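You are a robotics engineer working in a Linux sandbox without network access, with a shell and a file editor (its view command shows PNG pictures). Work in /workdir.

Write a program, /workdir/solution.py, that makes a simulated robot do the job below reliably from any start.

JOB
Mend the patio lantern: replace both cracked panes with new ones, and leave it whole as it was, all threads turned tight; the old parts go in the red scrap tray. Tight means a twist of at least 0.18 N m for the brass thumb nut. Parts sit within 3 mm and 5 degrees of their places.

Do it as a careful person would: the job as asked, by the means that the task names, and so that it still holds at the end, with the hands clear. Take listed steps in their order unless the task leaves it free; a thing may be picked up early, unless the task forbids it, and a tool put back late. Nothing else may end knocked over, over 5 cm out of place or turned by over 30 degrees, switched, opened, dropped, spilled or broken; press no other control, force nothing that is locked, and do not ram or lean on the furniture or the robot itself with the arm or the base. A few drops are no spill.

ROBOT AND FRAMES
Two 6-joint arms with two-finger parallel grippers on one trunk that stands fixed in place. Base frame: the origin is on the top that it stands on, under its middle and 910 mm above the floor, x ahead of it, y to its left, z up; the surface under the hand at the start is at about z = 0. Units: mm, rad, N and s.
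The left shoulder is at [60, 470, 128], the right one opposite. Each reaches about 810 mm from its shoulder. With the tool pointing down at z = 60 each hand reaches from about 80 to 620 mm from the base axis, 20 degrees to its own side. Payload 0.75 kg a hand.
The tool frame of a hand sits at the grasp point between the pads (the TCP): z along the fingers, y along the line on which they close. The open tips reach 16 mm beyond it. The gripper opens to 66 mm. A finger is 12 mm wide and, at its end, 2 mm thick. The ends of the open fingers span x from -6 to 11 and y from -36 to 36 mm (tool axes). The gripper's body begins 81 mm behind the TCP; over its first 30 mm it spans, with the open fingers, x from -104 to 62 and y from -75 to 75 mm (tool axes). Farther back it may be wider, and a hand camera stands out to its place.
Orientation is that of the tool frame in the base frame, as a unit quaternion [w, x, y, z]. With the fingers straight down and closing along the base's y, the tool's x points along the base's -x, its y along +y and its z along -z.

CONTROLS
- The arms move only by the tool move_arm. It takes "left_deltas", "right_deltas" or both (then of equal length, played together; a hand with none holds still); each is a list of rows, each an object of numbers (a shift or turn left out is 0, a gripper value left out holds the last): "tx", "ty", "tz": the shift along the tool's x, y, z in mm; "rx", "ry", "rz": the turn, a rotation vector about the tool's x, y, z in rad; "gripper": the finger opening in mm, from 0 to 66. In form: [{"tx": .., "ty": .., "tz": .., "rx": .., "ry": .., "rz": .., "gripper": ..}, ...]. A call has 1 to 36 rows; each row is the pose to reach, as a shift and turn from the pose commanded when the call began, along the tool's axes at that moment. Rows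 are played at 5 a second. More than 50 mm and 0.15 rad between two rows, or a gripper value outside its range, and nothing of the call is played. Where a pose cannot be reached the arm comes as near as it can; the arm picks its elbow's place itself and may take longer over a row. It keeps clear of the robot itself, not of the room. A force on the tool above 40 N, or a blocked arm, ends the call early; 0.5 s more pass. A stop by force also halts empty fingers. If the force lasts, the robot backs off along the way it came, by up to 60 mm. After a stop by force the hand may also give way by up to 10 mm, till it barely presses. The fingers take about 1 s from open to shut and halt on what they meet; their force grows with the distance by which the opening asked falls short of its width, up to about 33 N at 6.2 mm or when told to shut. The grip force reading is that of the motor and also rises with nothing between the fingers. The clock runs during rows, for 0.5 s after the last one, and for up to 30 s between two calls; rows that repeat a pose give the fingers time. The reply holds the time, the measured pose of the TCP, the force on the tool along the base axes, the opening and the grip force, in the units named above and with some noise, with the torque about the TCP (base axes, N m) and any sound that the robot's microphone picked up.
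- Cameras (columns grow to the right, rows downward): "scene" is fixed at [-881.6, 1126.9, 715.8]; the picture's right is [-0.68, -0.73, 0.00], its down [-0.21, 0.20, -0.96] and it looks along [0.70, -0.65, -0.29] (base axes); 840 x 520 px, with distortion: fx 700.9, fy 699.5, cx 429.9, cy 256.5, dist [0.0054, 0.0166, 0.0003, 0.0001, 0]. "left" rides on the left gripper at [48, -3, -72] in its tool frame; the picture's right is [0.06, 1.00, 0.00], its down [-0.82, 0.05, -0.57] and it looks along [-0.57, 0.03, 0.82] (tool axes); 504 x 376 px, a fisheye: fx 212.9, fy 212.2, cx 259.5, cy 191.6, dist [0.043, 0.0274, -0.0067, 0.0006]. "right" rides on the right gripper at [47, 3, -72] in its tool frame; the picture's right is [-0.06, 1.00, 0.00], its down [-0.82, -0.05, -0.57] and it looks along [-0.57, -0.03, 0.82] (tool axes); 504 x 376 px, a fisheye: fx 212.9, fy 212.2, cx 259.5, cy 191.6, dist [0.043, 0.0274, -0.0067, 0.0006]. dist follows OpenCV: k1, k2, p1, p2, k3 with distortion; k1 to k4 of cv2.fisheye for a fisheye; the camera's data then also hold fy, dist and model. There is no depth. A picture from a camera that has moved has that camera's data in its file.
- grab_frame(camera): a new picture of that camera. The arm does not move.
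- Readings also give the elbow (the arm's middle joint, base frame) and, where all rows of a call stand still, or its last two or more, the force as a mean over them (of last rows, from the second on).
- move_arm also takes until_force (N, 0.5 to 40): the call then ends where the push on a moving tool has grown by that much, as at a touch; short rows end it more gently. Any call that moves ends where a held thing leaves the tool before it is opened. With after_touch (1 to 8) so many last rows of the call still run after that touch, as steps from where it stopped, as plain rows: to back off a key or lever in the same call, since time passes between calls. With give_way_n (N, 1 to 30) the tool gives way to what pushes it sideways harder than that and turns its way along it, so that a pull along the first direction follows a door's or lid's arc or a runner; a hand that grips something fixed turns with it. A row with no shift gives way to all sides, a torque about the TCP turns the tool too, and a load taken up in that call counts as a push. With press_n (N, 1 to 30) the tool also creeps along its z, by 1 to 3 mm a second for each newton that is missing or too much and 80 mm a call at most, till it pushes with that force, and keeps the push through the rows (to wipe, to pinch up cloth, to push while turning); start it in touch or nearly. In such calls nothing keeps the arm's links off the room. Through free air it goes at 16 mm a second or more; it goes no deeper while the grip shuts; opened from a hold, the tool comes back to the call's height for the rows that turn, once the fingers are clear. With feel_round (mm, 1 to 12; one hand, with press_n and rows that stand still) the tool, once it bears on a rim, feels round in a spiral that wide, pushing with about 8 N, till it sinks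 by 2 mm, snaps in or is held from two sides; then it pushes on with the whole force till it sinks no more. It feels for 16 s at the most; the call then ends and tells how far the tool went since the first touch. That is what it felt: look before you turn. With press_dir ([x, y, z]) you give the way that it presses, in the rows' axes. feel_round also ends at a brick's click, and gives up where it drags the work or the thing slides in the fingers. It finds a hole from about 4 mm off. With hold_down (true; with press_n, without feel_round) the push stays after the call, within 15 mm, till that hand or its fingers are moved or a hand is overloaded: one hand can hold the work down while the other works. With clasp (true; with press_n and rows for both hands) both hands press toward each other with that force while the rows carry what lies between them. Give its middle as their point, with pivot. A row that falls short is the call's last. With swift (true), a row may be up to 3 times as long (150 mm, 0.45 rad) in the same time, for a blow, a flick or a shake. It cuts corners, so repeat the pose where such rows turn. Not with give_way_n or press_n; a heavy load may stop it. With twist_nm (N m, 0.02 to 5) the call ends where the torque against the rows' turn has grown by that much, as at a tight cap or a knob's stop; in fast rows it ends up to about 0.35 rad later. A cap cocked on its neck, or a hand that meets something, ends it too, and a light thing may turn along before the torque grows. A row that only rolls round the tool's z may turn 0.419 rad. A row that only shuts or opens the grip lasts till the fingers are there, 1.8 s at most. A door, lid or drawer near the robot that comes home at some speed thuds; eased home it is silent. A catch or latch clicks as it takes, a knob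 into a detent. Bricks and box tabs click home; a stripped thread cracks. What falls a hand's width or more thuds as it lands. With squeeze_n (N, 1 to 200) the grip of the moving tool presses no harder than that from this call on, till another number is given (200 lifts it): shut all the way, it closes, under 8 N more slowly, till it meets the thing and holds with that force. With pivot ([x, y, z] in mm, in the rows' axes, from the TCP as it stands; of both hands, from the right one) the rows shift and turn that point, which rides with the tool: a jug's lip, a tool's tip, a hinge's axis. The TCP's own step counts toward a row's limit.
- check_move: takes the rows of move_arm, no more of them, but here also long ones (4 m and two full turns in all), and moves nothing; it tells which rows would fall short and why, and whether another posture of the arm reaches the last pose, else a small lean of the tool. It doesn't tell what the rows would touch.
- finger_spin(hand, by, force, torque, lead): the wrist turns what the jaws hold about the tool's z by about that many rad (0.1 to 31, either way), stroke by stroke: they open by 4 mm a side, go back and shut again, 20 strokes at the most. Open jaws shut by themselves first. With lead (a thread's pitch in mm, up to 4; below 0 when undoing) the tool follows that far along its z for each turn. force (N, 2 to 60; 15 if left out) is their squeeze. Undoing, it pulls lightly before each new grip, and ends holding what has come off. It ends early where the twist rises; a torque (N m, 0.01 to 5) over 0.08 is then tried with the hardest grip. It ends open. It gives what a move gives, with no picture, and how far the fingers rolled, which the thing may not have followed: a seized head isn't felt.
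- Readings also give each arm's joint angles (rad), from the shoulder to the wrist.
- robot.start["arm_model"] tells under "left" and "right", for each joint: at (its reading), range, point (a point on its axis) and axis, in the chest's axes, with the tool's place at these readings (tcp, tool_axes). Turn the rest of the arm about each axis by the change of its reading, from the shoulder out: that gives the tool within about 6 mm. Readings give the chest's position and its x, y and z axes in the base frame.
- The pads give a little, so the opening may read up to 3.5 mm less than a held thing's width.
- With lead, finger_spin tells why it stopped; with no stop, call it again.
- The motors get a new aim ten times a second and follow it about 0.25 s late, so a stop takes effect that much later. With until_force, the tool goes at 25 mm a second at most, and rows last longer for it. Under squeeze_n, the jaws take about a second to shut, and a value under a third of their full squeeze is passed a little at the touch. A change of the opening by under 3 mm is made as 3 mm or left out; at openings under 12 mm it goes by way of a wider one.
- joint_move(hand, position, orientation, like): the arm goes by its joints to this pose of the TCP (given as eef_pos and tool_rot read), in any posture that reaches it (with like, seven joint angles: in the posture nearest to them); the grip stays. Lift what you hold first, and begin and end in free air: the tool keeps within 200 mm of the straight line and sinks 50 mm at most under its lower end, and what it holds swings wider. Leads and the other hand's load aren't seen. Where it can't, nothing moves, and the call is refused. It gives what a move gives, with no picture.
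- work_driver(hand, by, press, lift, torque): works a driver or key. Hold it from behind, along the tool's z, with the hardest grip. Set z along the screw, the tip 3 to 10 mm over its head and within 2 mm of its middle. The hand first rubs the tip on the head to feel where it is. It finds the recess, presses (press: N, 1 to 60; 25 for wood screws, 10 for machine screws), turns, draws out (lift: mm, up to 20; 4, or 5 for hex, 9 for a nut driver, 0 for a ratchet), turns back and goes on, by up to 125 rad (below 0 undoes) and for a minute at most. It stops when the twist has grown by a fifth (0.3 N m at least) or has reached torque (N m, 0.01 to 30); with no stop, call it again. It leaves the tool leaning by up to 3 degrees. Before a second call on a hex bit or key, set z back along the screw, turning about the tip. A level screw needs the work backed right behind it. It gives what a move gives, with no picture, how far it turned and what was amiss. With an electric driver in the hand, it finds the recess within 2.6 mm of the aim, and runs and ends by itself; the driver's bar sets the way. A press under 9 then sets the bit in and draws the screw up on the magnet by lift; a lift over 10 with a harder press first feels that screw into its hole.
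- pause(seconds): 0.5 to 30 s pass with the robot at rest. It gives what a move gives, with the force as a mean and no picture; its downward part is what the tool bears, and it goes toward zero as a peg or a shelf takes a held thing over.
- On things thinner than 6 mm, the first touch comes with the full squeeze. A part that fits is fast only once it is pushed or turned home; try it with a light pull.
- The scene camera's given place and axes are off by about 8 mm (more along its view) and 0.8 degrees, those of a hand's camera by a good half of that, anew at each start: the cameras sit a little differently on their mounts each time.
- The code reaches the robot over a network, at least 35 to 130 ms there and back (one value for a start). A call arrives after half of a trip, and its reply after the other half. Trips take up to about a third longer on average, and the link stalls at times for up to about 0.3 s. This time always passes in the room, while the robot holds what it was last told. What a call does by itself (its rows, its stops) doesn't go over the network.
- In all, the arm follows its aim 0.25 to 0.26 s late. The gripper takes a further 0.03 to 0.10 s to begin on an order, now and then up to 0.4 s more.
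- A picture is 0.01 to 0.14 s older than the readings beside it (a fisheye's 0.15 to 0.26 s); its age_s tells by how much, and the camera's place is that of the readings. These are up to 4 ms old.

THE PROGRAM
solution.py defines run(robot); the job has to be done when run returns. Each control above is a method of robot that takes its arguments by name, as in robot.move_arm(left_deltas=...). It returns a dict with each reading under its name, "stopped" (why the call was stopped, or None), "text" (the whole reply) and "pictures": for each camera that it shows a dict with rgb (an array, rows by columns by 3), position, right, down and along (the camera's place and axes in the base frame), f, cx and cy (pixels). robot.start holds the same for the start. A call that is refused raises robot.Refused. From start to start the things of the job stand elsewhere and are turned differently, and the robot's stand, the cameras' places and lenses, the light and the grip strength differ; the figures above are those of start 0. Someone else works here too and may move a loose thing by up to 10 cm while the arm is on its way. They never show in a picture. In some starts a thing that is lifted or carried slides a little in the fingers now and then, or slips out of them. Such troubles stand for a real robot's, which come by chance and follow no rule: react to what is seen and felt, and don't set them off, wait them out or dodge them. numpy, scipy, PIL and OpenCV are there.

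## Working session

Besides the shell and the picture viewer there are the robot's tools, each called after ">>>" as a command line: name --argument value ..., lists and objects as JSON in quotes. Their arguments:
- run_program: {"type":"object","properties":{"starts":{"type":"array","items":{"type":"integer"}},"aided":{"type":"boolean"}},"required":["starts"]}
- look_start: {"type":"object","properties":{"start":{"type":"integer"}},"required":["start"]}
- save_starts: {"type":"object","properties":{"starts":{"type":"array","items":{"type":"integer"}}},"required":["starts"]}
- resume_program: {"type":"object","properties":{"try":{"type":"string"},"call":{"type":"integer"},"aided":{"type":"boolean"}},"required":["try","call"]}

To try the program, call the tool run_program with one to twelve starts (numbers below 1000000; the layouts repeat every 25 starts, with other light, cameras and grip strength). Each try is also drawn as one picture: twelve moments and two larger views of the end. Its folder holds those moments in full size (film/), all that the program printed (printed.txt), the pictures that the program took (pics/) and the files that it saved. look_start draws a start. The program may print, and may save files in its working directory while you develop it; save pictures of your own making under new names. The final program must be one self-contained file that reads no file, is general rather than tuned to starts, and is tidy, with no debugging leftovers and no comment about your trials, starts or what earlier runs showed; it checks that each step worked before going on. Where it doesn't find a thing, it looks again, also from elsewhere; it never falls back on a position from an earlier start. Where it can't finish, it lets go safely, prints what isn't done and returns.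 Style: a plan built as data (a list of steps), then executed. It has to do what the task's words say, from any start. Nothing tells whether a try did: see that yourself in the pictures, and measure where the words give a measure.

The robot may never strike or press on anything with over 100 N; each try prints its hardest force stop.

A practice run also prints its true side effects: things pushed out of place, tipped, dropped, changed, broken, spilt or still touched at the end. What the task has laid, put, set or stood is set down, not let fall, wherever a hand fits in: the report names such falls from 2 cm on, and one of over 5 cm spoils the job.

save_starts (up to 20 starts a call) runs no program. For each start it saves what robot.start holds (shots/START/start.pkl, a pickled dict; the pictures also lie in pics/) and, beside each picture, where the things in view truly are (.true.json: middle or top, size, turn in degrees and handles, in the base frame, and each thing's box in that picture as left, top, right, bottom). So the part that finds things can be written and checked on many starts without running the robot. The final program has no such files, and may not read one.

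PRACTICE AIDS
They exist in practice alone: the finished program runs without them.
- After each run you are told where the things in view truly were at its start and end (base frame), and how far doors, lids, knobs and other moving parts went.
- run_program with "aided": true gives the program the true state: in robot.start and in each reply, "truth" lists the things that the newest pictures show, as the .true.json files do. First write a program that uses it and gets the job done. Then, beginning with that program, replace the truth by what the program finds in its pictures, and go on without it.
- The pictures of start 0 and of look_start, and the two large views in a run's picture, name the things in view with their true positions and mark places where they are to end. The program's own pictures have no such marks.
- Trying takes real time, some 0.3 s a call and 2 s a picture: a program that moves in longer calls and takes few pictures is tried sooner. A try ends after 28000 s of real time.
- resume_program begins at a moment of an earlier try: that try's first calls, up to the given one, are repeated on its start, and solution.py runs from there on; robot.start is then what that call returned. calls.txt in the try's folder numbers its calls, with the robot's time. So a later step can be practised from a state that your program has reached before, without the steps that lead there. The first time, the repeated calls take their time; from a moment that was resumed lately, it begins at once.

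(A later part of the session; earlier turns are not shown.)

```bash
cd /workdir; cat runs/008_start2/out.txt; ls runs/008_start2/pics | grep png | tr '\n' ' '
```

```text
mount [ 1.24  4.22 -0.08 -0.48 -0.15 -0.23] 0.919047619047619
offsets [-1.61 -0.51  0.21  3.38  1.43 -2.46] [-0.02  0.02 -0.  ] res [0.29 0.51 0.51 0.38 0.14 0.1 ]
above t 52.2 p [218.84 -52.96 246.31] err [-0.15  1.01 -3.69] [-0.72 -0.28 -0.1 ] F [-0.9, -3.8, -1.8] [0.01, 0.03, 0.02] open 60.4 0.2
2.229194593125154
settled t 60.4 p [219.21 -53.45 252.15] err [0.22 0.53 2.15] [0.19 0.01 0.1 ] F [-1.9, -3.5, -3.3] [0.14, -0.04, 0.04] open 60.4 0.1
down t 64.5 p [219.95 -52.5  197.43] err [ 0.97  1.47 -2.57] [ 0.11  0.   -0.23] F [0.6, 1.6, 0.1] [0.05, 0.01, -0.01] open 60.4 0.1
1.2265234294126643
settled t 72.9 p [219.83 -53.31 199.4 ] err [ 0.84  0.66 -0.6 ] [ 0.17 -0.09 -0.12] F [-0.4, -2.2, -0.1] [-0.04, 0.03, 0.0] open 60.4 0.0
gripped t 75.6 p [218.65 -52.71 199.21] err [-0.34  1.27 -0.79] [ 0.26 -0.03  0.03] F [0.2, 2.4, 0.8] [-0.14, -0.07, -0.04] open 33.4 33.1
lift 3 t 77.6 p [218.65 -52.71 199.31] err [-0.34  1.27 -0.69] [ 0.26 -0.03  0.03] F [-3.2, -3.8, -9.2] [0.28, -0.33, -0.04] open 33.4 32.8
lift 6 t 78.3 p [218.65 -52.6  199.35] err [-0.34  1.37 -0.65] [0.05 0.1  0.05] F [-2.0, -5.4, -13.8] [0.34, -0.39, 0.03] open 33.4 32.8
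lift 10 t 79.1 p [218.04 -53.09 199.2 ] err [-0.95  0.88 -0.8 ] [-0.48  0.3   0.58] F [-2.6, -3.9, -16.7] [0.31, -0.45, 0.16] open 33.4 33.1
lift 15 t 79.9 p [217.92 -53.79 199.97] err [-1.07  0.19 -0.03] [-1.33  0.57  0.63] F [-3.6, -6.4, -20.8] [0.29, -0.34, 0.15] open 33.4 32.2
lift 20 t 80.6 p [217.71 -54.78 199.86] err [-1.28 -0.8  -0.14] [-2.36  0.88  0.17] F [-3.6, -9.9, -27.2] [0.19, -0.13, 0.05] open 33.4 31.9
lift 30 t 81.4 p [218.12 -54.62 208.87] err [-0.87 -0.65  8.87] [-2.52  0.91  0.12] F [-3.9, -9.7, -28.5] [0.14, -0.1, 0.02] open 33.4 32.5
lift 40 t 82.2 p [218.16 -54.18 219.05] err [-0.83 -0.21 19.05] [-2.46  0.8   0.14] F [-3.3, -10.4, -28.7] [0.16, -0.12, 0.02] open 33.4 32.7
     truth patio lantern [219.0, -56.0, 105.0] -19.0 0
lower 30 t 84.2 p [219.42 -51.38 214.65] err [ 0.43  2.6  14.65] [-1.98  0.7   0.18] F [-0.1, 1.0, -20.8] [-0.13, 0.0, 0.02] open 33.4 32.6
lower 20 t 84.9 p [219.6  -51.43 203.33] err [0.62 2.54 3.33] [-2.07  0.65  0.15] F [0.0, 2.0, -21.1] [-0.09, 0.0, -0.01] open 33.4 32.8
lower 10 t 85.7 p [219.3  -51.41 199.5 ] err [ 0.31  2.56 -0.5 ] [-1.61  0.55 -0.17] F [1.1, 5.5, 0.6] [-0.44, 0.03, -0.05] open 33.4 32.8
lower 5 t 86.5 p [219.29 -51.52 199.51] err [ 0.3   2.45 -0.49] [-0.85  0.21 -0.22] F [0.3, 4.9, 4.6] [-0.47, 0.08, -0.06] open 33.4 32.6
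lower 0 t 87.2 p [219.28 -51.63 199.44] err [ 0.29  2.35 -0.56] [-0.16 -0.02 -0.35] F [1.2, 4.8, 8.5] [-0.45, 0.02, -0.09] open 33.4 32.6
open t 88.8 p [219.3  -51.22 197.65] err [ 0.31  2.76 -2.35] [-0.07  0.04 -0.37] F [2.0, 4.8, 2.4] [-0.1, -0.03, -0.01] open 60.4 0.0
     truth patio lantern [220.0, -53.0, 85.0] -19.0 0
000_left.png 000_right.png 000_scene.png 005_right.png 009_right.png 013_right.png 018_right.png 024_right.png 028_right.png 039_right.png 050_right.png 054_right.png 064_right.png 065_scene.png 073_scene.png 
```

```bash
cd /workdir && ls -la . src dev runs && cat src/a_geometry.py src/b_vision.py
```

```text
.:
total 60
drwxr-xr-x  8 agent agent  4096 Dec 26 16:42 .
drwxr-xr-x 22 root  root   4096 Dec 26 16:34 ..
drwxr-xr-x  2 agent agent  4096 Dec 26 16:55 dev
drwxr-xr-x  2 agent agent  4096 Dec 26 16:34 pics
drwxr-xr-x 12 agent agent  4096 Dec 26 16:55 runs
drwxr-xr-x 27 agent agent  4096 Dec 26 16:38 shots
-rw-r--r--  1 agent agent 26889 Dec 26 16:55 solution.py
drwxr-xr-x  2 agent agent  4096 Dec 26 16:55 src
drwxr-xr-x  3 agent agent  4096 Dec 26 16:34 start0

dev:
total 16176
drwxr-xr-x 2 agent agent    4096 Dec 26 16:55 .
drwxr-xr-x 8 agent agent    4096 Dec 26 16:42 ..
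-rw-r--r-- 1 agent agent 1478132 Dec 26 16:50 D.pkl
-rw-r--r-- 1 agent agent     405 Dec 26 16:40 base0.py
-rw-r--r-- 1 agent agent    1523 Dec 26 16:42 exp1.py
-rw-r--r-- 1 agent agent     994 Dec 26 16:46 exp2.py
-rw-r--r-- 1 agent agent    1108 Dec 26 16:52 exp3.py
-rw-r--r-- 1 agent agent     844 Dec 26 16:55 exp4.py
-rw-r--r-- 1 agent agent    3064 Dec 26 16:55 exp_common.py
-rw-r--r-- 1 agent agent     204 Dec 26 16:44 lib.py
-rw-r--r-- 1 agent agent 2059380 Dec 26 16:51 m.png
-rw-r--r-- 1 agent agent      69 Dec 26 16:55 mk.sh
-rw-r--r-- 1 agent agent     649 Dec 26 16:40 mont.py
-rw-r--r-- 1 agent agent 4880767 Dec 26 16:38 sc0.png
-rw-r--r-- 1 agent agent 4867178 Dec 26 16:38 sc1.png
-rw-r--r-- 1 agent agent     808 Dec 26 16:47 t1.py
-rw-r--r-- 1 agent agent    1191 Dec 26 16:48 t2.py
-rw-r--r-- 1 agent agent     860 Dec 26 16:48 t3.py
-rw-r--r-- 1 agent agent     818 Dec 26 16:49 t4.py
-rw-r--r-- 1 agent agent    3411 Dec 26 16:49 t5.py
-rw-r--r-- 1 agent agent     768 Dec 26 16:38 tru.py
-rw-r--r-- 1 agent agent    1735 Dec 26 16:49 vis.py
-rw-r--r-- 1 agent agent  832841 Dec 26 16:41 z1.png
-rw-r--r-- 1 agent agent 2359804 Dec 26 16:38 z2.png

runs:
total 48
drwxr-xr-x 12 agent agent 4096 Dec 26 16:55 .
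drwxr-xr-x  8 agent agent 4096 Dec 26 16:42 ..
drwxr-xr-x  4 agent agent 4096 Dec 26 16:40 003_start6
drwxr-xr-x  4 agent agent 4096 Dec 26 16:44 004_start1
drwxr-xr-x  4 agent agent 4096 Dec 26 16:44 004_start10
drwxr-xr-x  4 agent agent 4096 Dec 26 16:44 004_start13
drwxr-xr-x  4 agent agent 4096 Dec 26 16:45 005_start1
drwxr-xr-x  4 agent agent 4096 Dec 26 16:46 006_start18
drwxr-xr-x  4 agent agent 4096 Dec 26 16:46 006_start7
drwxr-xr-x  4 agent agent 4096 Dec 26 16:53 007_start20
drwxr-xr-x  4 agent agent 4096 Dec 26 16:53 007_start6
drwxr-xr-x  4 agent agent 4096 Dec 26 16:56 008_start2

src:
total 36
drwxr-xr-x 2 agent agent  4096 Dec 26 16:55 .
drwxr-xr-x 8 agent agent  4096 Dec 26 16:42 ..
-rw-r--r-- 1 agent agent  3337 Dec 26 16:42 a_geometry.py
-rw-r--r-- 1 agent agent 11571 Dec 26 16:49 b_vision.py
-rw-r--r-- 1 agent agent  2164 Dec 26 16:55 c_models.py
-rw-r--r-- 1 agent agent  5909 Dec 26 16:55 d_arm.py
import numpy as np
import cv2
from scipy import ndimage
from scipy.spatial.transform import Rotation

# ---------------------------------------------------------------- geometry

X, Y, Z = np.eye(3)
DEG = np.pi / 180


def unit(v):
    v = np.asarray(v, float)
    return v / np.maximum(np.linalg.norm(v, axis=-1, keepdims=True), 1e-12)


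def wrap(angle, period=2 * np.pi):
    return (angle + period / 2) % period - period / 2


def pose(at=(0, 0, 0), turn=(0, 0, 0)):
    """A 4 x 4 pose from a position and a rotation vector or matrix."""
    turn = np.asarray(turn, float)
    T = np.eye(4)
    T[:3, :3] = turn if turn.ndim == 2 else Rotation.from_rotvec(turn).as_matrix()
    T[:3, 3] = at
    return T


def shift(x=0.0, y=0.0, z=0.0):
    return pose((x, y, z))


def about(axis, angle):
    return pose(turn=np.asarray(axis) * angle)


def inv(T):
    return pose(-T[:3, :3].T @ T[:3, 3], T[:3, :3].T)


def carry(T, points):
    return np.asarray(points, float) @ T[:3, :3].T + T[:3, 3]


def rotvec(T):
    return Rotation.from_matrix(T[:3, :3]).as_rotvec()


def twist(T):
    return np.r_[T[:3, 3], rotvec(T)]


def untwist(v):
    return pose(v[:3], v[3:])


def yaw_of(T):
    return np.arctan2(T[1, 0] - T[0, 1], T[0, 0] + T[1, 1])


def tilt_of(T):
    return np.arccos(np.clip(T[2, 2], -1, 1))


def flat(x, y, z, yaw):
    return pose((x, y, z), Z * yaw)


DOWN = about(Y, np.pi)

# -------------------------------------------------------------- kinematics

SIDE = {"left": -1, "right": 1}
UPPER_ARM, ELBOW_OFFSET, FOREARM, HAND = 305.9, 0.196, 300.0, 200.0


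def shoulder(side):
    return np.array([60.0, -470.0 * SIDE[side], 128.0])


def links(side, q):
    """The frames after each joint; the last one is the tool."""
    frames = [pose(shoulder(side), Z * q[0])]
    frames.append(frames[-1] @ about(Y, q[1]))
    elbow = UPPER_ARM * np.array([np.sin(ELBOW_OFFSET), 0, np.cos(ELBOW_OFFSET)])
    frames.append(frames[-1] @ pose(elbow, Y * q[2]))
    frames.append(frames[-1] @ about(Z, q[3]))
    frames.append(frames[-1] @ pose(Z * FOREARM, Y * q[4]))
    frames.append(frames[-1] @ pose(Z * HAND, Z * q[5]))
    return frames


def forward(side, q):
    return links(side, q)[-1]


def backward(side, T):
    """Joint angles for a tool pose (elbow up, wrist bent down), or None out of reach."""
    wrist = T[:3, 3] - HAND * T[:3, 2] - shoulder(side)
    span = np.linalg.norm(wrist)
    bend = (span ** 2 - UPPER_ARM ** 2 - FOREARM ** 2) / (2 * UPPER_ARM * FOREARM)
    if abs(bend) >= 1:
        return None
    bend = np.arccos(bend)
    waist = np.arctan2(wrist[1], wrist[0])
    upper = (np.arctan2(np.hypot(*wrist[:2]), wrist[2])
             - np.arctan2(FOREARM * np.sin(bend), UPPER_ARM + FOREARM * np.cos(bend)))
    R = (about(Z, waist) @ about(Y, upper + bend))[:3, :3].T @ T[:3, :3]
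    return np.array([waist, upper - ELBOW_OFFSET, bend + ELBOW_OFFSET, np.arctan2(R[1, 2], R[0, 2]),
                     np.arccos(np.clip(R[2, 2], -1, 1)), np.arctan2(R[2, 1], -R[2, 0])])


def read_joints(side, reply):
    q = np.delete(np.array(reply[side + "_joint angles"], float), 2)
    return q * [SIDE[side], 1, 1, SIDE[side], 1, SIDE[side]]


def read_pose(side, reply):
    w, x, y, z = reply[side + "_tool_rot"]
    return pose(reply[side + "_eef_pos"], Rotation.from_quat([x, y, z, w]).as_matrix())


# ------------------------------------------------------------------ pictures

class View:
    """One picture with its lens model, white-balanced on the table top."""

    def __init__(self, picture):
        rgb = picture["rgb"].astype(np.float32)
        total = rgb.sum(axis=2)
        grey = (np.ptp(rgb, axis=2) < 0.12 * total) & (total > np.percentile(total, 60))
        white = np.median(rgb[grey], axis=0) if grey.sum() > 500 else np.full(3, 180.0)
        self.rgb = rgb / white.astype(np.float32)
        self.size = np.array(rgb.shape[1::-1])
        self.focal = np.array([picture["f"], picture.get("fy", picture["f"])])
        self.centre = np.array([picture["cx"], picture["cy"]])
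        self.dist = np.array(picture["dist"], float)
        self.fisheye = picture["model"] == "fisheye"
        axes = np.c_[picture["right"], picture["down"], picture["along"]]
        self.read = pose(picture["position"], Rotation.from_matrix(axes).as_matrix())

    def _radius(self, angle):
        k = self.dist
        if self.fisheye:
            s = angle ** 2
            return angle * (1 + s * (k[0] + s * (k[1] + s * (k[2] + s * k[3]))))
        t = np.tan(np.minimum(angle, 1.2))
        return t * (1 + t ** 2 * (k[0] + t ** 2 * k[1]))

    def project(self, points):
        across = np.maximum(np.hypot(points[..., 0], points[..., 1]), 1e-9)
        scale = self._radius(np.arctan2(across, points[..., 2])) / across
        return self.centre + self.focal * points[..., :2] * scale[..., None]

    def rays(self, pixels):
        offset = (np.asarray(pixels, float) - self.centre) / self.focal
        angles = np.linspace(0, 1.6 if self.fisheye else 1.2, 1500)
        angle = np.interp(np.linalg.norm(offset, axis=-1), self._radius(angles), angles)[..., None]
        return np.concatenate([unit(offset) * np.sin(angle), np.cos(angle)], axis=-1)

    def inside(self, pixels, margin=2):
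        ok = np.all((pixels >= margin) & (pixels <= self.size - 1 - margin), axis=-1)
        if self.fisheye:
            ok &= np.linalg.norm(pixels - self.centre, axis=-1) < 250 - margin
        return ok

    def colours(self, pixels):
        where = [pixels[..., 1], pixels[..., 0]]
        return np.stack([ndimage.map_coordinates(self.rgb[..., c], where, order=1, mode="nearest")
                         for c in range(3)], axis=-1)


def ramp(value, low, high):
    return np.clip((value - low) / (high - low), 0, 1)


def likeness(material, rgb):
    """How much a white-balanced colour looks like a material, from 0 to 1."""
    total = rgb.sum(axis=-1) + 0.08
    r, g, b = np.moveaxis(rgb, -1, 0) / total
    if material == "blue":
        return ramp(b - r, 0.04, 0.26)
    if material == "glass":
        return ramp(b - r, 0.01, 0.09)
    if material == "brass":
        return ramp(np.minimum(r, 1.2 * g) - b, 0.08, 0.30)
    if material == "copper":
        return ramp(r - b, 0.08, 0.30) * ramp(g - b, -0.02, 0.04)
    if material == "wood":
        return ramp(r - b, 0.10, 0.26) * ramp(g - b, 0.03, 0.09)
    if material == "red":
        return ramp(r - g, 0.15, 0.45) * ramp(g - b, 0.10, 0.05)
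    return ramp(total, 1.2, 0.7) * ramp(np.ptp(rgb, axis=-1), 0.20, 0.10)


# -------------------------------------------------------------- solid models

class Box:
    def __init__(self, material, low, high, bevel=0.0, traced=True):
        self.material, self.bevel, self.traced = material, bevel, traced
        self.low, self.high = np.array(low, float), np.array(high, float)

    def hit(self, eye, rays):
        rays = np.where(np.abs(rays) < 1e-9, 1e-9, rays)
        a, b = (self.low - eye) / rays, (self.high - eye) / rays
        near, far = np.minimum(a, b).max(axis=-1), np.maximum(a, b).min(axis=-1)
        return np.where((near < far) & (near > 0), near, np.inf)

    def outline(self, eye, step):
        """Points on the silhouette, their tangents and a direction that leads outward."""
        ends = (self.low + self.bevel, self.high - self.bevel)
        for along in range(3):
            i, j = (along + 1) % 3, (along + 2) % 3
            for si in (0, 1):
                for sj in (0, 1):
                    corner, out = np.zeros(3), np.zeros(3)
                    corner[i], corner[j] = ends[si][i], ends[sj][j]
                    out[i], out[j] = 2 * si - 1, 2 * sj - 1
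                    facing = (eye - corner) * out
                    if facing[i] * facing[j] > 0:
                        continue
                    first, last = ends[0][along], ends[1][along]
                    count = int((last - first) / step)
                    points = np.tile(corner, (count, 1))
                    points[:, along] = first + (np.arange(count) + 0.5) * (last - first) / max(count, 1)
                    yield points, np.eye(3)[along], out, self.bevel


class Drum:
    def __init__(self, material, centre, radius, bottom, top, traced=True):
        self.material, self.radius, self.traced = material, radius, traced
        self.centre, self.bottom, self.top = np.array([*centre, 0.0]), bottom, top

    def hit(self, eye, rays):
        eye = eye - self.centre
        a = np.maximum((rays[..., :2] ** 2).sum(axis=-1), 1e-12)
        b = rays[..., :2] @ eye[:2]
        room = b ** 2 - a * (eye[:2] @ eye[:2] - self.radius ** 2)
        root = np.sqrt(np.maximum(room, 0))
        rise = np.where(np.abs(rays[..., 2]) < 1e-9, 1e-9, rays[..., 2])
        c, d = (self.bottom - eye[2]) / rise, (self.top - eye[2]) / rise
        near = np.maximum((-b - root) / a, np.minimum(c, d))
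        far = np.minimum((-b + root) / a, np.maximum(c, d))
        return np.where((room > 0) & (near < far) & (near > 0), near, np.inf)

    def outline(self, eye, step):
        angles = np.linspace(0, 2 * np.pi, max(int(2 * np.pi * self.radius / step), 12), endpoint=False)
        out = np.c_[np.cos(angles), np.sin(angles), np.zeros(len(angles))]
        rim = self.centre + self.radius * out
        for height, up in ((self.top, 1), (self.bottom, -1)):
            keep = np.sum((eye - rim) * out, axis=1) * (eye[2] - height) * up < 0
            yield rim[keep] + Z * height, np.cross(Z, out[keep]), out[keep] + Z * up, 0.0
        if np.hypot(*(eye - self.centre)[:2]) > 1.5 * self.radius:
            heights = np.arange(self.bottom + step / 2, self.top, step)
            for sign in (-1, 1):
                yield self.centre + np.outer(heights, Z), Z, sign * np.cross(Z, eye - self.centre), self.radius


def cast(bodies, rays):
    """Distance to, and material of, the first solid along camera rays; bodies are (pose in camera, solids)."""
    depth = np.full(rays.shape[:-1], np.inf)
    material = np.full(rays.shape[:-1], "", dtype="U6")
    for T, solids in bodies:
        eye, local = inv(T)[:3, 3], rays @ T[:3, :3]
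        for solid in solids:
            distance = solid.hit(eye, local)
            nearer = distance < depth
            depth[nearer], material[nearer] = distance[nearer], solid.material
    return depth, material


class Edges:
    """Points of a model's edges, with the pixels where they are expected or were found."""

    def __init__(self, view, T, points, tangents, outward, materials):
        self.view, self.points, self.materials = view, points, np.asarray(materials)
        self.pixels = view.project(carry(T, points))
        across = unit(view.project(carry(T, points + 0.2 * tangents)) - self.pixels)[:, ::-1] * [1, -1]
        away = view.project(carry(T, points + 0.2 * outward)) - self.pixels
        self.normals = across * np.sign(np.sum(across * away, axis=1))[:, None]
        self.keep(view.inside(self.pixels, 4) & (carry(T, points)[:, 2] > 0))

    def keep(self, chosen):
        for name in ("points", "materials", "pixels", "normals"):
            setattr(self, name, getattr(self, name)[chosen])
        return self

    def measure(self, reach):
        """Find each edge in the picture within reach pixels; keeps those that were found."""
        steps = np.arange(-reach - 3, reach + 3.1, 0.5)
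        where = self.pixels[:, None] + steps[:, None] * self.normals[:, None]
        profile = self.view.colours(where)
        like = np.zeros(profile.shape[:2])
        for material in set(self.materials):
            mine = self.materials == material
            like[mine] = likeness(material, profile[mine])
        blocked = ~self.view.inside(where) | ((likeness("black", profile) > 0.5) & (self.materials != "black")[:, None])
        drop = like[:, 3:-9] - like[:, 9:-3]
        drop[blocked[:, :-12] | blocked[:, 12:] | blocked[:, 9:-3] | blocked[:, 3:-9]] = 0
        best = np.argmax(drop * np.exp(-0.5 * (steps[6:-6] / (reach + 1)) ** 2), axis=1)
        rows = np.arange(len(best))
        offset = steps[6:-6][best] if len(best) else np.zeros(0)
        for _ in range(2):
            near = offset[:, None] + np.arange(-2, 2.1, 0.5)
            strip = self.view.colours(self.pixels[:, None] + near[..., None] * self.normals[:, None])
            contrast = strip[:, 0] - strip[:, -1]
            share = np.sum((strip - strip[:, -1:]) * contrast[:, None], axis=2)
            share /= np.sum(contrast ** 2, axis=1)[:, None] + 1e-6
            offset = offset + np.clip(0.5 * (share.sum(axis=1) - 0.5) - 2, -1.5, 1.5)
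        self.wanted = int(np.sum(~blocked[:, len(steps) // 2 - 6:len(steps) // 2 + 7].any(axis=1)))
        self.pixels = self.pixels + offset[:, None] * self.normals
        return self.keep(drop[rows, best] > 0.35)

    def misfit(self, T):
        return np.sum((self.view.project(carry(T, self.points)) - self.pixels) * self.normals, axis=1)


def outline(view, T, solids, others=(), spacing=3.0):
    """The visible edges of a body where it stands out against another material."""
    eye = inv(T)[:3, 3]
    points, tangents, outward, materials = [], [], [], []
    for solid in (s for s in solids if s.traced):
        middle = (solid.low + solid.high) / 2 if isinstance(solid, Box) else solid.centre + Z * solid.top
        step = spacing * np.linalg.norm(middle - eye) / view.focal[0]
        for p, tangent, out, radius in solid.outline(eye, step):
            tangent = np.broadcast_to(tangent, p.shape)
            normal = unit(np.cross(tangent, p - eye))
            normal *= np.sign(np.sum(normal * out, axis=-1))[:, None]
            points.append(p + radius * normal)
            tangents.append(tangent)
            outward.append(normal)
            materials += [solid.material] * len(p)
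    edges = Edges(view, T, *(np.concatenate(a) for a in (points, tangents, outward)), materials)
    probes = edges.pixels[:, None] + np.array([-1.2, 1.5, 3.0])[:, None] * edges.normals[:, None]
    depth, found = cast([(T, solids), *others], view.rays(probes))
    distance = np.linalg.norm(carry(T, edges.points), axis=1)
    return edges.keep((found[:, 0] == edges.materials) & np.all(found[:, 1:] != edges.materials[:, None], axis=1)
                      & (depth.min(axis=1) > distance - 12) & (depth[:, 1] > distance - 5))


def robust_solve(misfit, x, spread, scale, rounds=4):
    """Gauss-Newton with Cauchy weights; x is held near zero with the given spread."""
    for _ in range(rounds):
        error = misfit(x)
        steps = 1e-3 * spread
        J = np.stack([(misfit(x + h * e) - error) / h for h, e in zip(steps, np.eye(len(x)))], axis=1)
        weight = 1 / (1 + (error / scale) ** 2) / max(scale, 0.6) ** 2
        information = J.T @ (weight[:, None] * J) + np.diag(spread ** -2.0)
        x = x - np.linalg.solve(information, J.T @ (weight * error) + x / spread ** 2)
    return x, information
```

```bash
cd /workdir && cat src/c_models.py src/d_arm.py dev/exp_common.py dev/mk.sh dev/exp4.py
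```

```text
# -------------------------------------------------------------------- models

STUD = 52.5
NUT_TOP = 17.0
MOUNT = {"left": pose((47.5, -2.97, -71.55), (-0.4908, -0.4614, 1.4590)),
         "right": pose((47.4, 2.97, -71.40), (-0.4687, -0.4980, 1.5733))}
FINGER_LINES = [((8.68, 2.85, 12.29), (16.47, 19.69, -26.26), (1, 1, 0.3), 14),
                ((6.51, 0.02, 14.45), (0.0, -0.06, 14.21), (0, -1, 1), 5),
                ((-2.64, 0.29, 10.99), (-19.16, 4.92, -34.98), (-1, -1, 0), 16)]

CLOSED = [Box("blue", (-70, -70, 0), (70, 70, 28), 2), Box("blue", (-60, -60, 28), (60, 60, 153), traced=False),
          Box("blue", (-74, -74, 153), (74, 74, 157)), Drum("blue", (0, 0), 17, 157, 210, traced=False)]
for s in (1, -1):
    CLOSED += [Drum("brass", (s * STUD, s * STUD), 13, 173.9, 174),
               Drum("knurl", (s * STUD, s * STUD), 12.9, 162, 173.9, traced=False)]


def finger_edges(view, T, opening):
    parts = []
    for first, last, out, count in FINGER_LINES:
        for mirror in np.array([[1, -1, 1], [1, 1, 1]]):
            points = (np.linspace(first, last, count) + Y * opening / 2) * mirror
            parts.append((points, np.tile(unit(points[-1] - points[0]), (count, 1)),
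                          np.tile(unit(out) * mirror, (count, 1))))
    points, tangents, outward = (np.concatenate(a) for a in zip(*parts))
    return Edges(view, T, points, tangents, outward, ["black"] * len(points))


def fit_mount(side, shots):
    """The camera's pose in the tool frame, from pictures of the fingers at several openings."""
    def tool_in_camera(x):
        return inv(MOUNT[side] @ untwist(x))

    x = np.zeros(6)
    for reach in (30, 20, 12, 6, 3, 2):
        found = [finger_edges(view, tool_in_camera(x), opening).measure(reach) for view, opening in shots]
        x, information = robust_solve(lambda x: np.concatenate([e.misfit(tool_in_camera(x)) for e in found]),
                                      x, np.array([5, 5, 5, 0.006, 0.006, 0.006]), max(reach / 5, 0.3))
    misfit = np.concatenate([e.misfit(tool_in_camera(x)) for e in found])
    return inv(tool_in_camera(x)), np.sum(np.abs(misfit) < 0.5) / (70 * len(shots))

# --------------------------------------------------------------- arm control

FRICTION = np.array([0.0030, 0.0140, 0.0060, 0.0030, 0.0035, 0.0040])
JOINT_LOW = np.array([-1.10, -1.2, 0.42, -1.7, 0.15, -2.90])
JOINT_HIGH = np.array([1.30, 1.15, 2.70, 1.7, 2.14, 2.90])


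class Trouble(Exception):
    """A step did not work out."""


class Arm:
    """One arm. Poses are true ones: the readings corrected by the calibrated joint offsets."""

    def __init__(self, robot, side):
        self.robot, self.side, self.reply = robot, side, robot.start
        self.offsets, self.mount, self.sag = np.zeros(6), MOUNT[side], np.zeros(6)
        self.command = read_pose(side, robot.start)

    def call(self, control, **arguments):
        self.reply = getattr(self.robot, control)(**arguments)
        return self.reply

    @property
    def joints(self):
        coarse = read_joints(self.side, self.reply)
        fine = backward(self.side, read_pose(self.side, self.reply))
        if fine is None or np.abs(wrap(fine - coarse)).max() > 0.012:
            return coarse
        return coarse + wrap(fine - coarse)

    @property
    def tool(self):
        return forward(self.side, self.joints + self.offsets)

    @property
    def opening(self):
        return self.reply[self.side + "_opening"]

    def solve(self, T):
        """The joint readings at a tool pose, or None where the arm can't take it."""
        q = backward(self.side, T)
        if q is None:
            return None
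        q = q - self.offsets
        mirrored = q * [SIDE[self.side], 1, 1, 1, 1, 1]
        return q if np.all((mirrored > JOINT_LOW) & (mirrored < JOINT_HIGH)) else None

    def need(self, T):
        q = self.solve(T)
        if q is None:
            raise Trouble(f"the {self.side} arm can't reach {np.round(T[:3, 3])}")
        return q

    def play(self, commands, gripper=None, **options):
        """Send joint-space commands as rows; False if the arm was stopped or fell short."""
        poses, last = [], self.command
        for T in (forward(self.side, q) for q in commands):
            step = twist(inv(last) @ T)
            count = int(max(np.linalg.norm(step[:3]) / 48, np.linalg.norm(step[3:]) / 0.145)) + 1
            poses += [last @ untwist(step * (i + 1) / count) for i in range(count)]
            last = T
        while poses:
            rows = []
            for T in poses[:36]:
                step = twist(inv(self.command) @ T)
                if rows and np.linalg.norm(step[3:]) > 2.8:
                    break
                rows.append(dict(zip(("tx", "ty", "tz", "rx", "ry", "rz"), map(float, step))))
                if gripper is not None:
                    rows[-1]["gripper"] = float(gripper)
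            reply = self.call("move_arm", **{self.side + "_deltas": rows}, **options)
            self.command, poses = poses[len(rows) - 1], poses[len(rows):]
            if reply["stopped"] or "out of reach" in reply["text"]:
                self.resync()
                return False
        return True

    def resync(self):
        self.command = forward(self.side, self.joints - self.sag)

    def follow(self, path, gripper=None, relax=True, **options):
        """Go through joint readings, leading each joint by its friction."""
        path = np.array(path)
        moves = np.diff(np.vstack([self.joints, path]), axis=0)
        whole = np.abs(moves).sum(axis=0)
        lead = FRICTION * np.clip(moves / (0.15 * whole / len(path) + 0.0007), -1, 1)
        commands = list(path - self.sag + lead)
        if relax:
            commands += [commands[-1], commands[-1], path[-1] - self.sag]
        return self.play(commands, gripper, **options)

    def swing(self, T, gripper=None, speed=1.0):
        """A free move by the joints."""
        first, last = self.joints, self.need(T)
        way = sum(np.linalg.norm(np.diff([forward(self.side, q)[:3, 3] for q in np.linspace(first, last, 6)], axis=0), axis=1))
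        turn = np.abs(last - first)
        count = int(max(way / 34, (turn[0] + turn[5]) / 0.13, turn.max() / 0.10) / speed) + 2
        share = np.arange(1, count + 1) / count
        share = 0.5 * share + 0.25 * (1 - np.cos(np.pi * share))
        if not self.follow(first + share[:, None] * (last - first), gripper):
            raise Trouble(f"the {self.side} arm was stopped on its way")

    def line(self, T, step=12.0, gripper=None, relax=True, **options):
        """A straight move of the tool; step is the way in mm per row."""
        first = self.tool
        turn = rotvec(T @ inv(first))
        way = T[:3, 3] - first[:3, 3]
        count = int(max(np.linalg.norm(way), 250 * np.linalg.norm(turn)) / step) + 1
        path = [self.need(pose(first[:3, 3] + way * s, (pose(turn=turn * s) @ first)[:3, :3]))
                for s in np.arange(1, count + 1) / count]
        return self.follow(path, gripper, relax, **options)

    def settle(self, T, tolerance=0.7, point=(0, 0, 0), tries=6):
        """Correct in free air until a point of the tool is at its place."""
        goal = self.need(T)
        for _ in range(tries):
            miss = np.linalg.norm(carry(self.tool, point) - carry(T, point))
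            if miss < tolerance and np.linalg.norm(rotvec(inv(T) @ self.tool)) < 0.012:
                break
            self.sag = self.joints - backward(self.side, self.command)
            self.follow([goal])
        return np.linalg.norm(carry(self.tool, point) - carry(T, point))

    def grip(self, opening, squeeze=200):
        row = {"gripper": float(opening)}
        self.call("move_arm", **{self.side + "_deltas": [row, row, row]}, squeeze_n=squeeze)
        return self.opening

    def look(self):
        self.call("pause", seconds=0.5)
        view = View(self.robot.grab_frame(camera=self.side)["pictures"][self.side])
        view.joints = self.joints
        view.pose = self.tool @ self.mount
        return view

import pickle
np.set_printoptions(precision=2,suppress=True,linewidth=170)
OUT=open('out.txt','w',buffering=1)
def say(*a): print(*a,file=OUT)
class Log:
    def __init__(s,robot): s.r=robot; s.calls=[]; s.start=robot.start; s.Refused=robot.Refused; s.calls.append(('start',{},robot.start))
    def __getattr__(s,n):
        def f(**k):
            r=getattr(s.r,n)(**k); s.calls.append((n,k,r))
            extra=[l for l in r['text'].split('\n') if not l.startswith(('t:','left_','right_','chest','left joints','right joints','taken'))]
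            if extra: say('   #',len(s.calls)-1,n,extra)
            return r
        return f
    def save(s): pickle.dump(s.calls,open('log.pkl','wb'))
def tool_at(p,yaw,pitch=0,roll=0): return flat(*p,yaw)@DOWN@about(Y,pitch)@about(X,roll)
def true_thing(reply,name):
    return [flat(t['centre'][0],t['centre'][1],0,t['yaw']*DEG) for t in reply['truth'] if t['name']==name]
def truth(robot,names=None):
    r=robot.grab_frame(camera='scene')
    for t in r['truth']:
        if 'centre' in t and (names is None or any(n in t['name'] for n in names)): say('     truth',t['name'],t['centre'],t['yaw'],t['tilt'])
    return r
def pnp(view,T,solids,others=(),reaches=(25,15,8,4,2.5,2),pivot=(0,0,150)):
    P=pose(pivot); T0=T; x=np.zeros(6)
    place=lambda x:T0@P@untwist(x)@inv(P)
    for reach in reaches:
        o=outline(view,place(x),solids,others).measure(reach)
        if len(o.points)<10: return None,o,None
        x,info=robust_solve(lambda x:o.misfit(place(x)),x,np.array([30,30,30,.15,.15,.15]),max(reach/5,0.4))
    return place(x),o,info
def quick_calib(a,L):
    shots=[]; obs=[]; c=L[:3,3]; sh=shoulder(a.side); az=np.arctan2(*(c-sh)[1::-1]); rng=np.random.default_rng(0)
    n=0
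    for _ in range(3000):
        yaw=az+[0,1.2,-1.2,2,-2,0][n]+rng.uniform(-.4,.4); R=tool_at((0,0,0),yaw,rng.uniform(-.3,.5),rng.uniform(-.25,.25))
        cam=c+[0,0,157]-R[:3,:3]@unit([-0.12,0,1])*rng.uniform(170,240); T=pose(cam-R[:3,:3]@np.array([48,0,-72.]),R[:3,:3])
        if T[2,3]<262 or a.solve(T) is None: continue
        a.swing(T,[66,40,66,25,66,66][n]); v=a.look(); shots.append((v,a.opening)); n+=1
        M,o,info=pnp(v,inv(v.pose)@L,CLOSED); obs.append((v.joints,M))
        if n==6: break
    a.mount,q=fit_mount(a.side,shots); say('mount',twist(inv(MOUNT[a.side])@a.mount)*[1,1,1,57,57,57],q)
    P=shift(0,0,160)
    def res(x): return np.concatenate([twist(inv(inv(forward(a.side,q+x[:6])@a.mount)@L@flat(x[6],x[7],0,x[8])@P)@M@P)*[1,1,1,100,100,100] for q,M in obs])
    x,_=robust_solve(res,np.zeros(9),np.r_[[.04]*6,.4,.4,.005],3.0,6)
    a.offsets=x[:6]; say('offsets',x[:6]/DEG,x[6:],'res',res(x).reshape(-1,6).std(0))
    return L@flat(x[6],x[7],0,x[8])
def state(a,tag='',T=None):
    r=a.reply; say(tag,'t',r['t'],'p',a.tool[:3,3],'' if T is None else f'err {a.tool[:3,3]-T[:3,3]} {rotvec(a.tool@inv(T))/DEG}','F',r[a.side+'_contact_force'],r[a.side+'_torque'],'open',a.opening,r[a.side+'_gripper_force'])
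def run(robot):
    robot=Log(robot)
    try: main(robot)
    finally: robot.save()
cd /workdir; cat src/[a-d]_*.py dev/exp_common.py "$@" > solution.py
def main(robot):
    L=true_thing(robot.start,'patio lantern')[0]
    a=Arm(robot,'right'); b=Arm(robot,'left'); b.swing(tool_at((300,470,326),0))
    L=quick_calib(a,L); c=L[:3,3]; az=np.arctan2(*(c-shoulder('right'))[1::-1])
    T=tool_at((c[0],c[1],250),az); a.swing(T,60); state(a,'above',T); say(a.settle(T)); state(a,'settled',T); a.look()
    T=tool_at((c[0],c[1],200),az); a.line(T,6); state(a,'down',T); say(a.settle(T)); state(a,'settled',T); a.look()
    a.grip(0); state(a,'gripped',T); a.look()
    for dz in (3,6,10,15,20,30,40):
        a.play([a.need(shift(0,0,dz)@T)-a.sag]); state(a,f'lift {dz}',T)
    a.look(); truth(robot,['patio'])
    for dz in (30,20,10,5,0):
        a.play([a.need(shift(0,0,dz)@T)-a.sag]); state(a,f'lower {dz}',T)
    a.grip(60); state(a,'open',T); truth(robot,['patio'])
    a.line(shift(0,0,60)@T)
```

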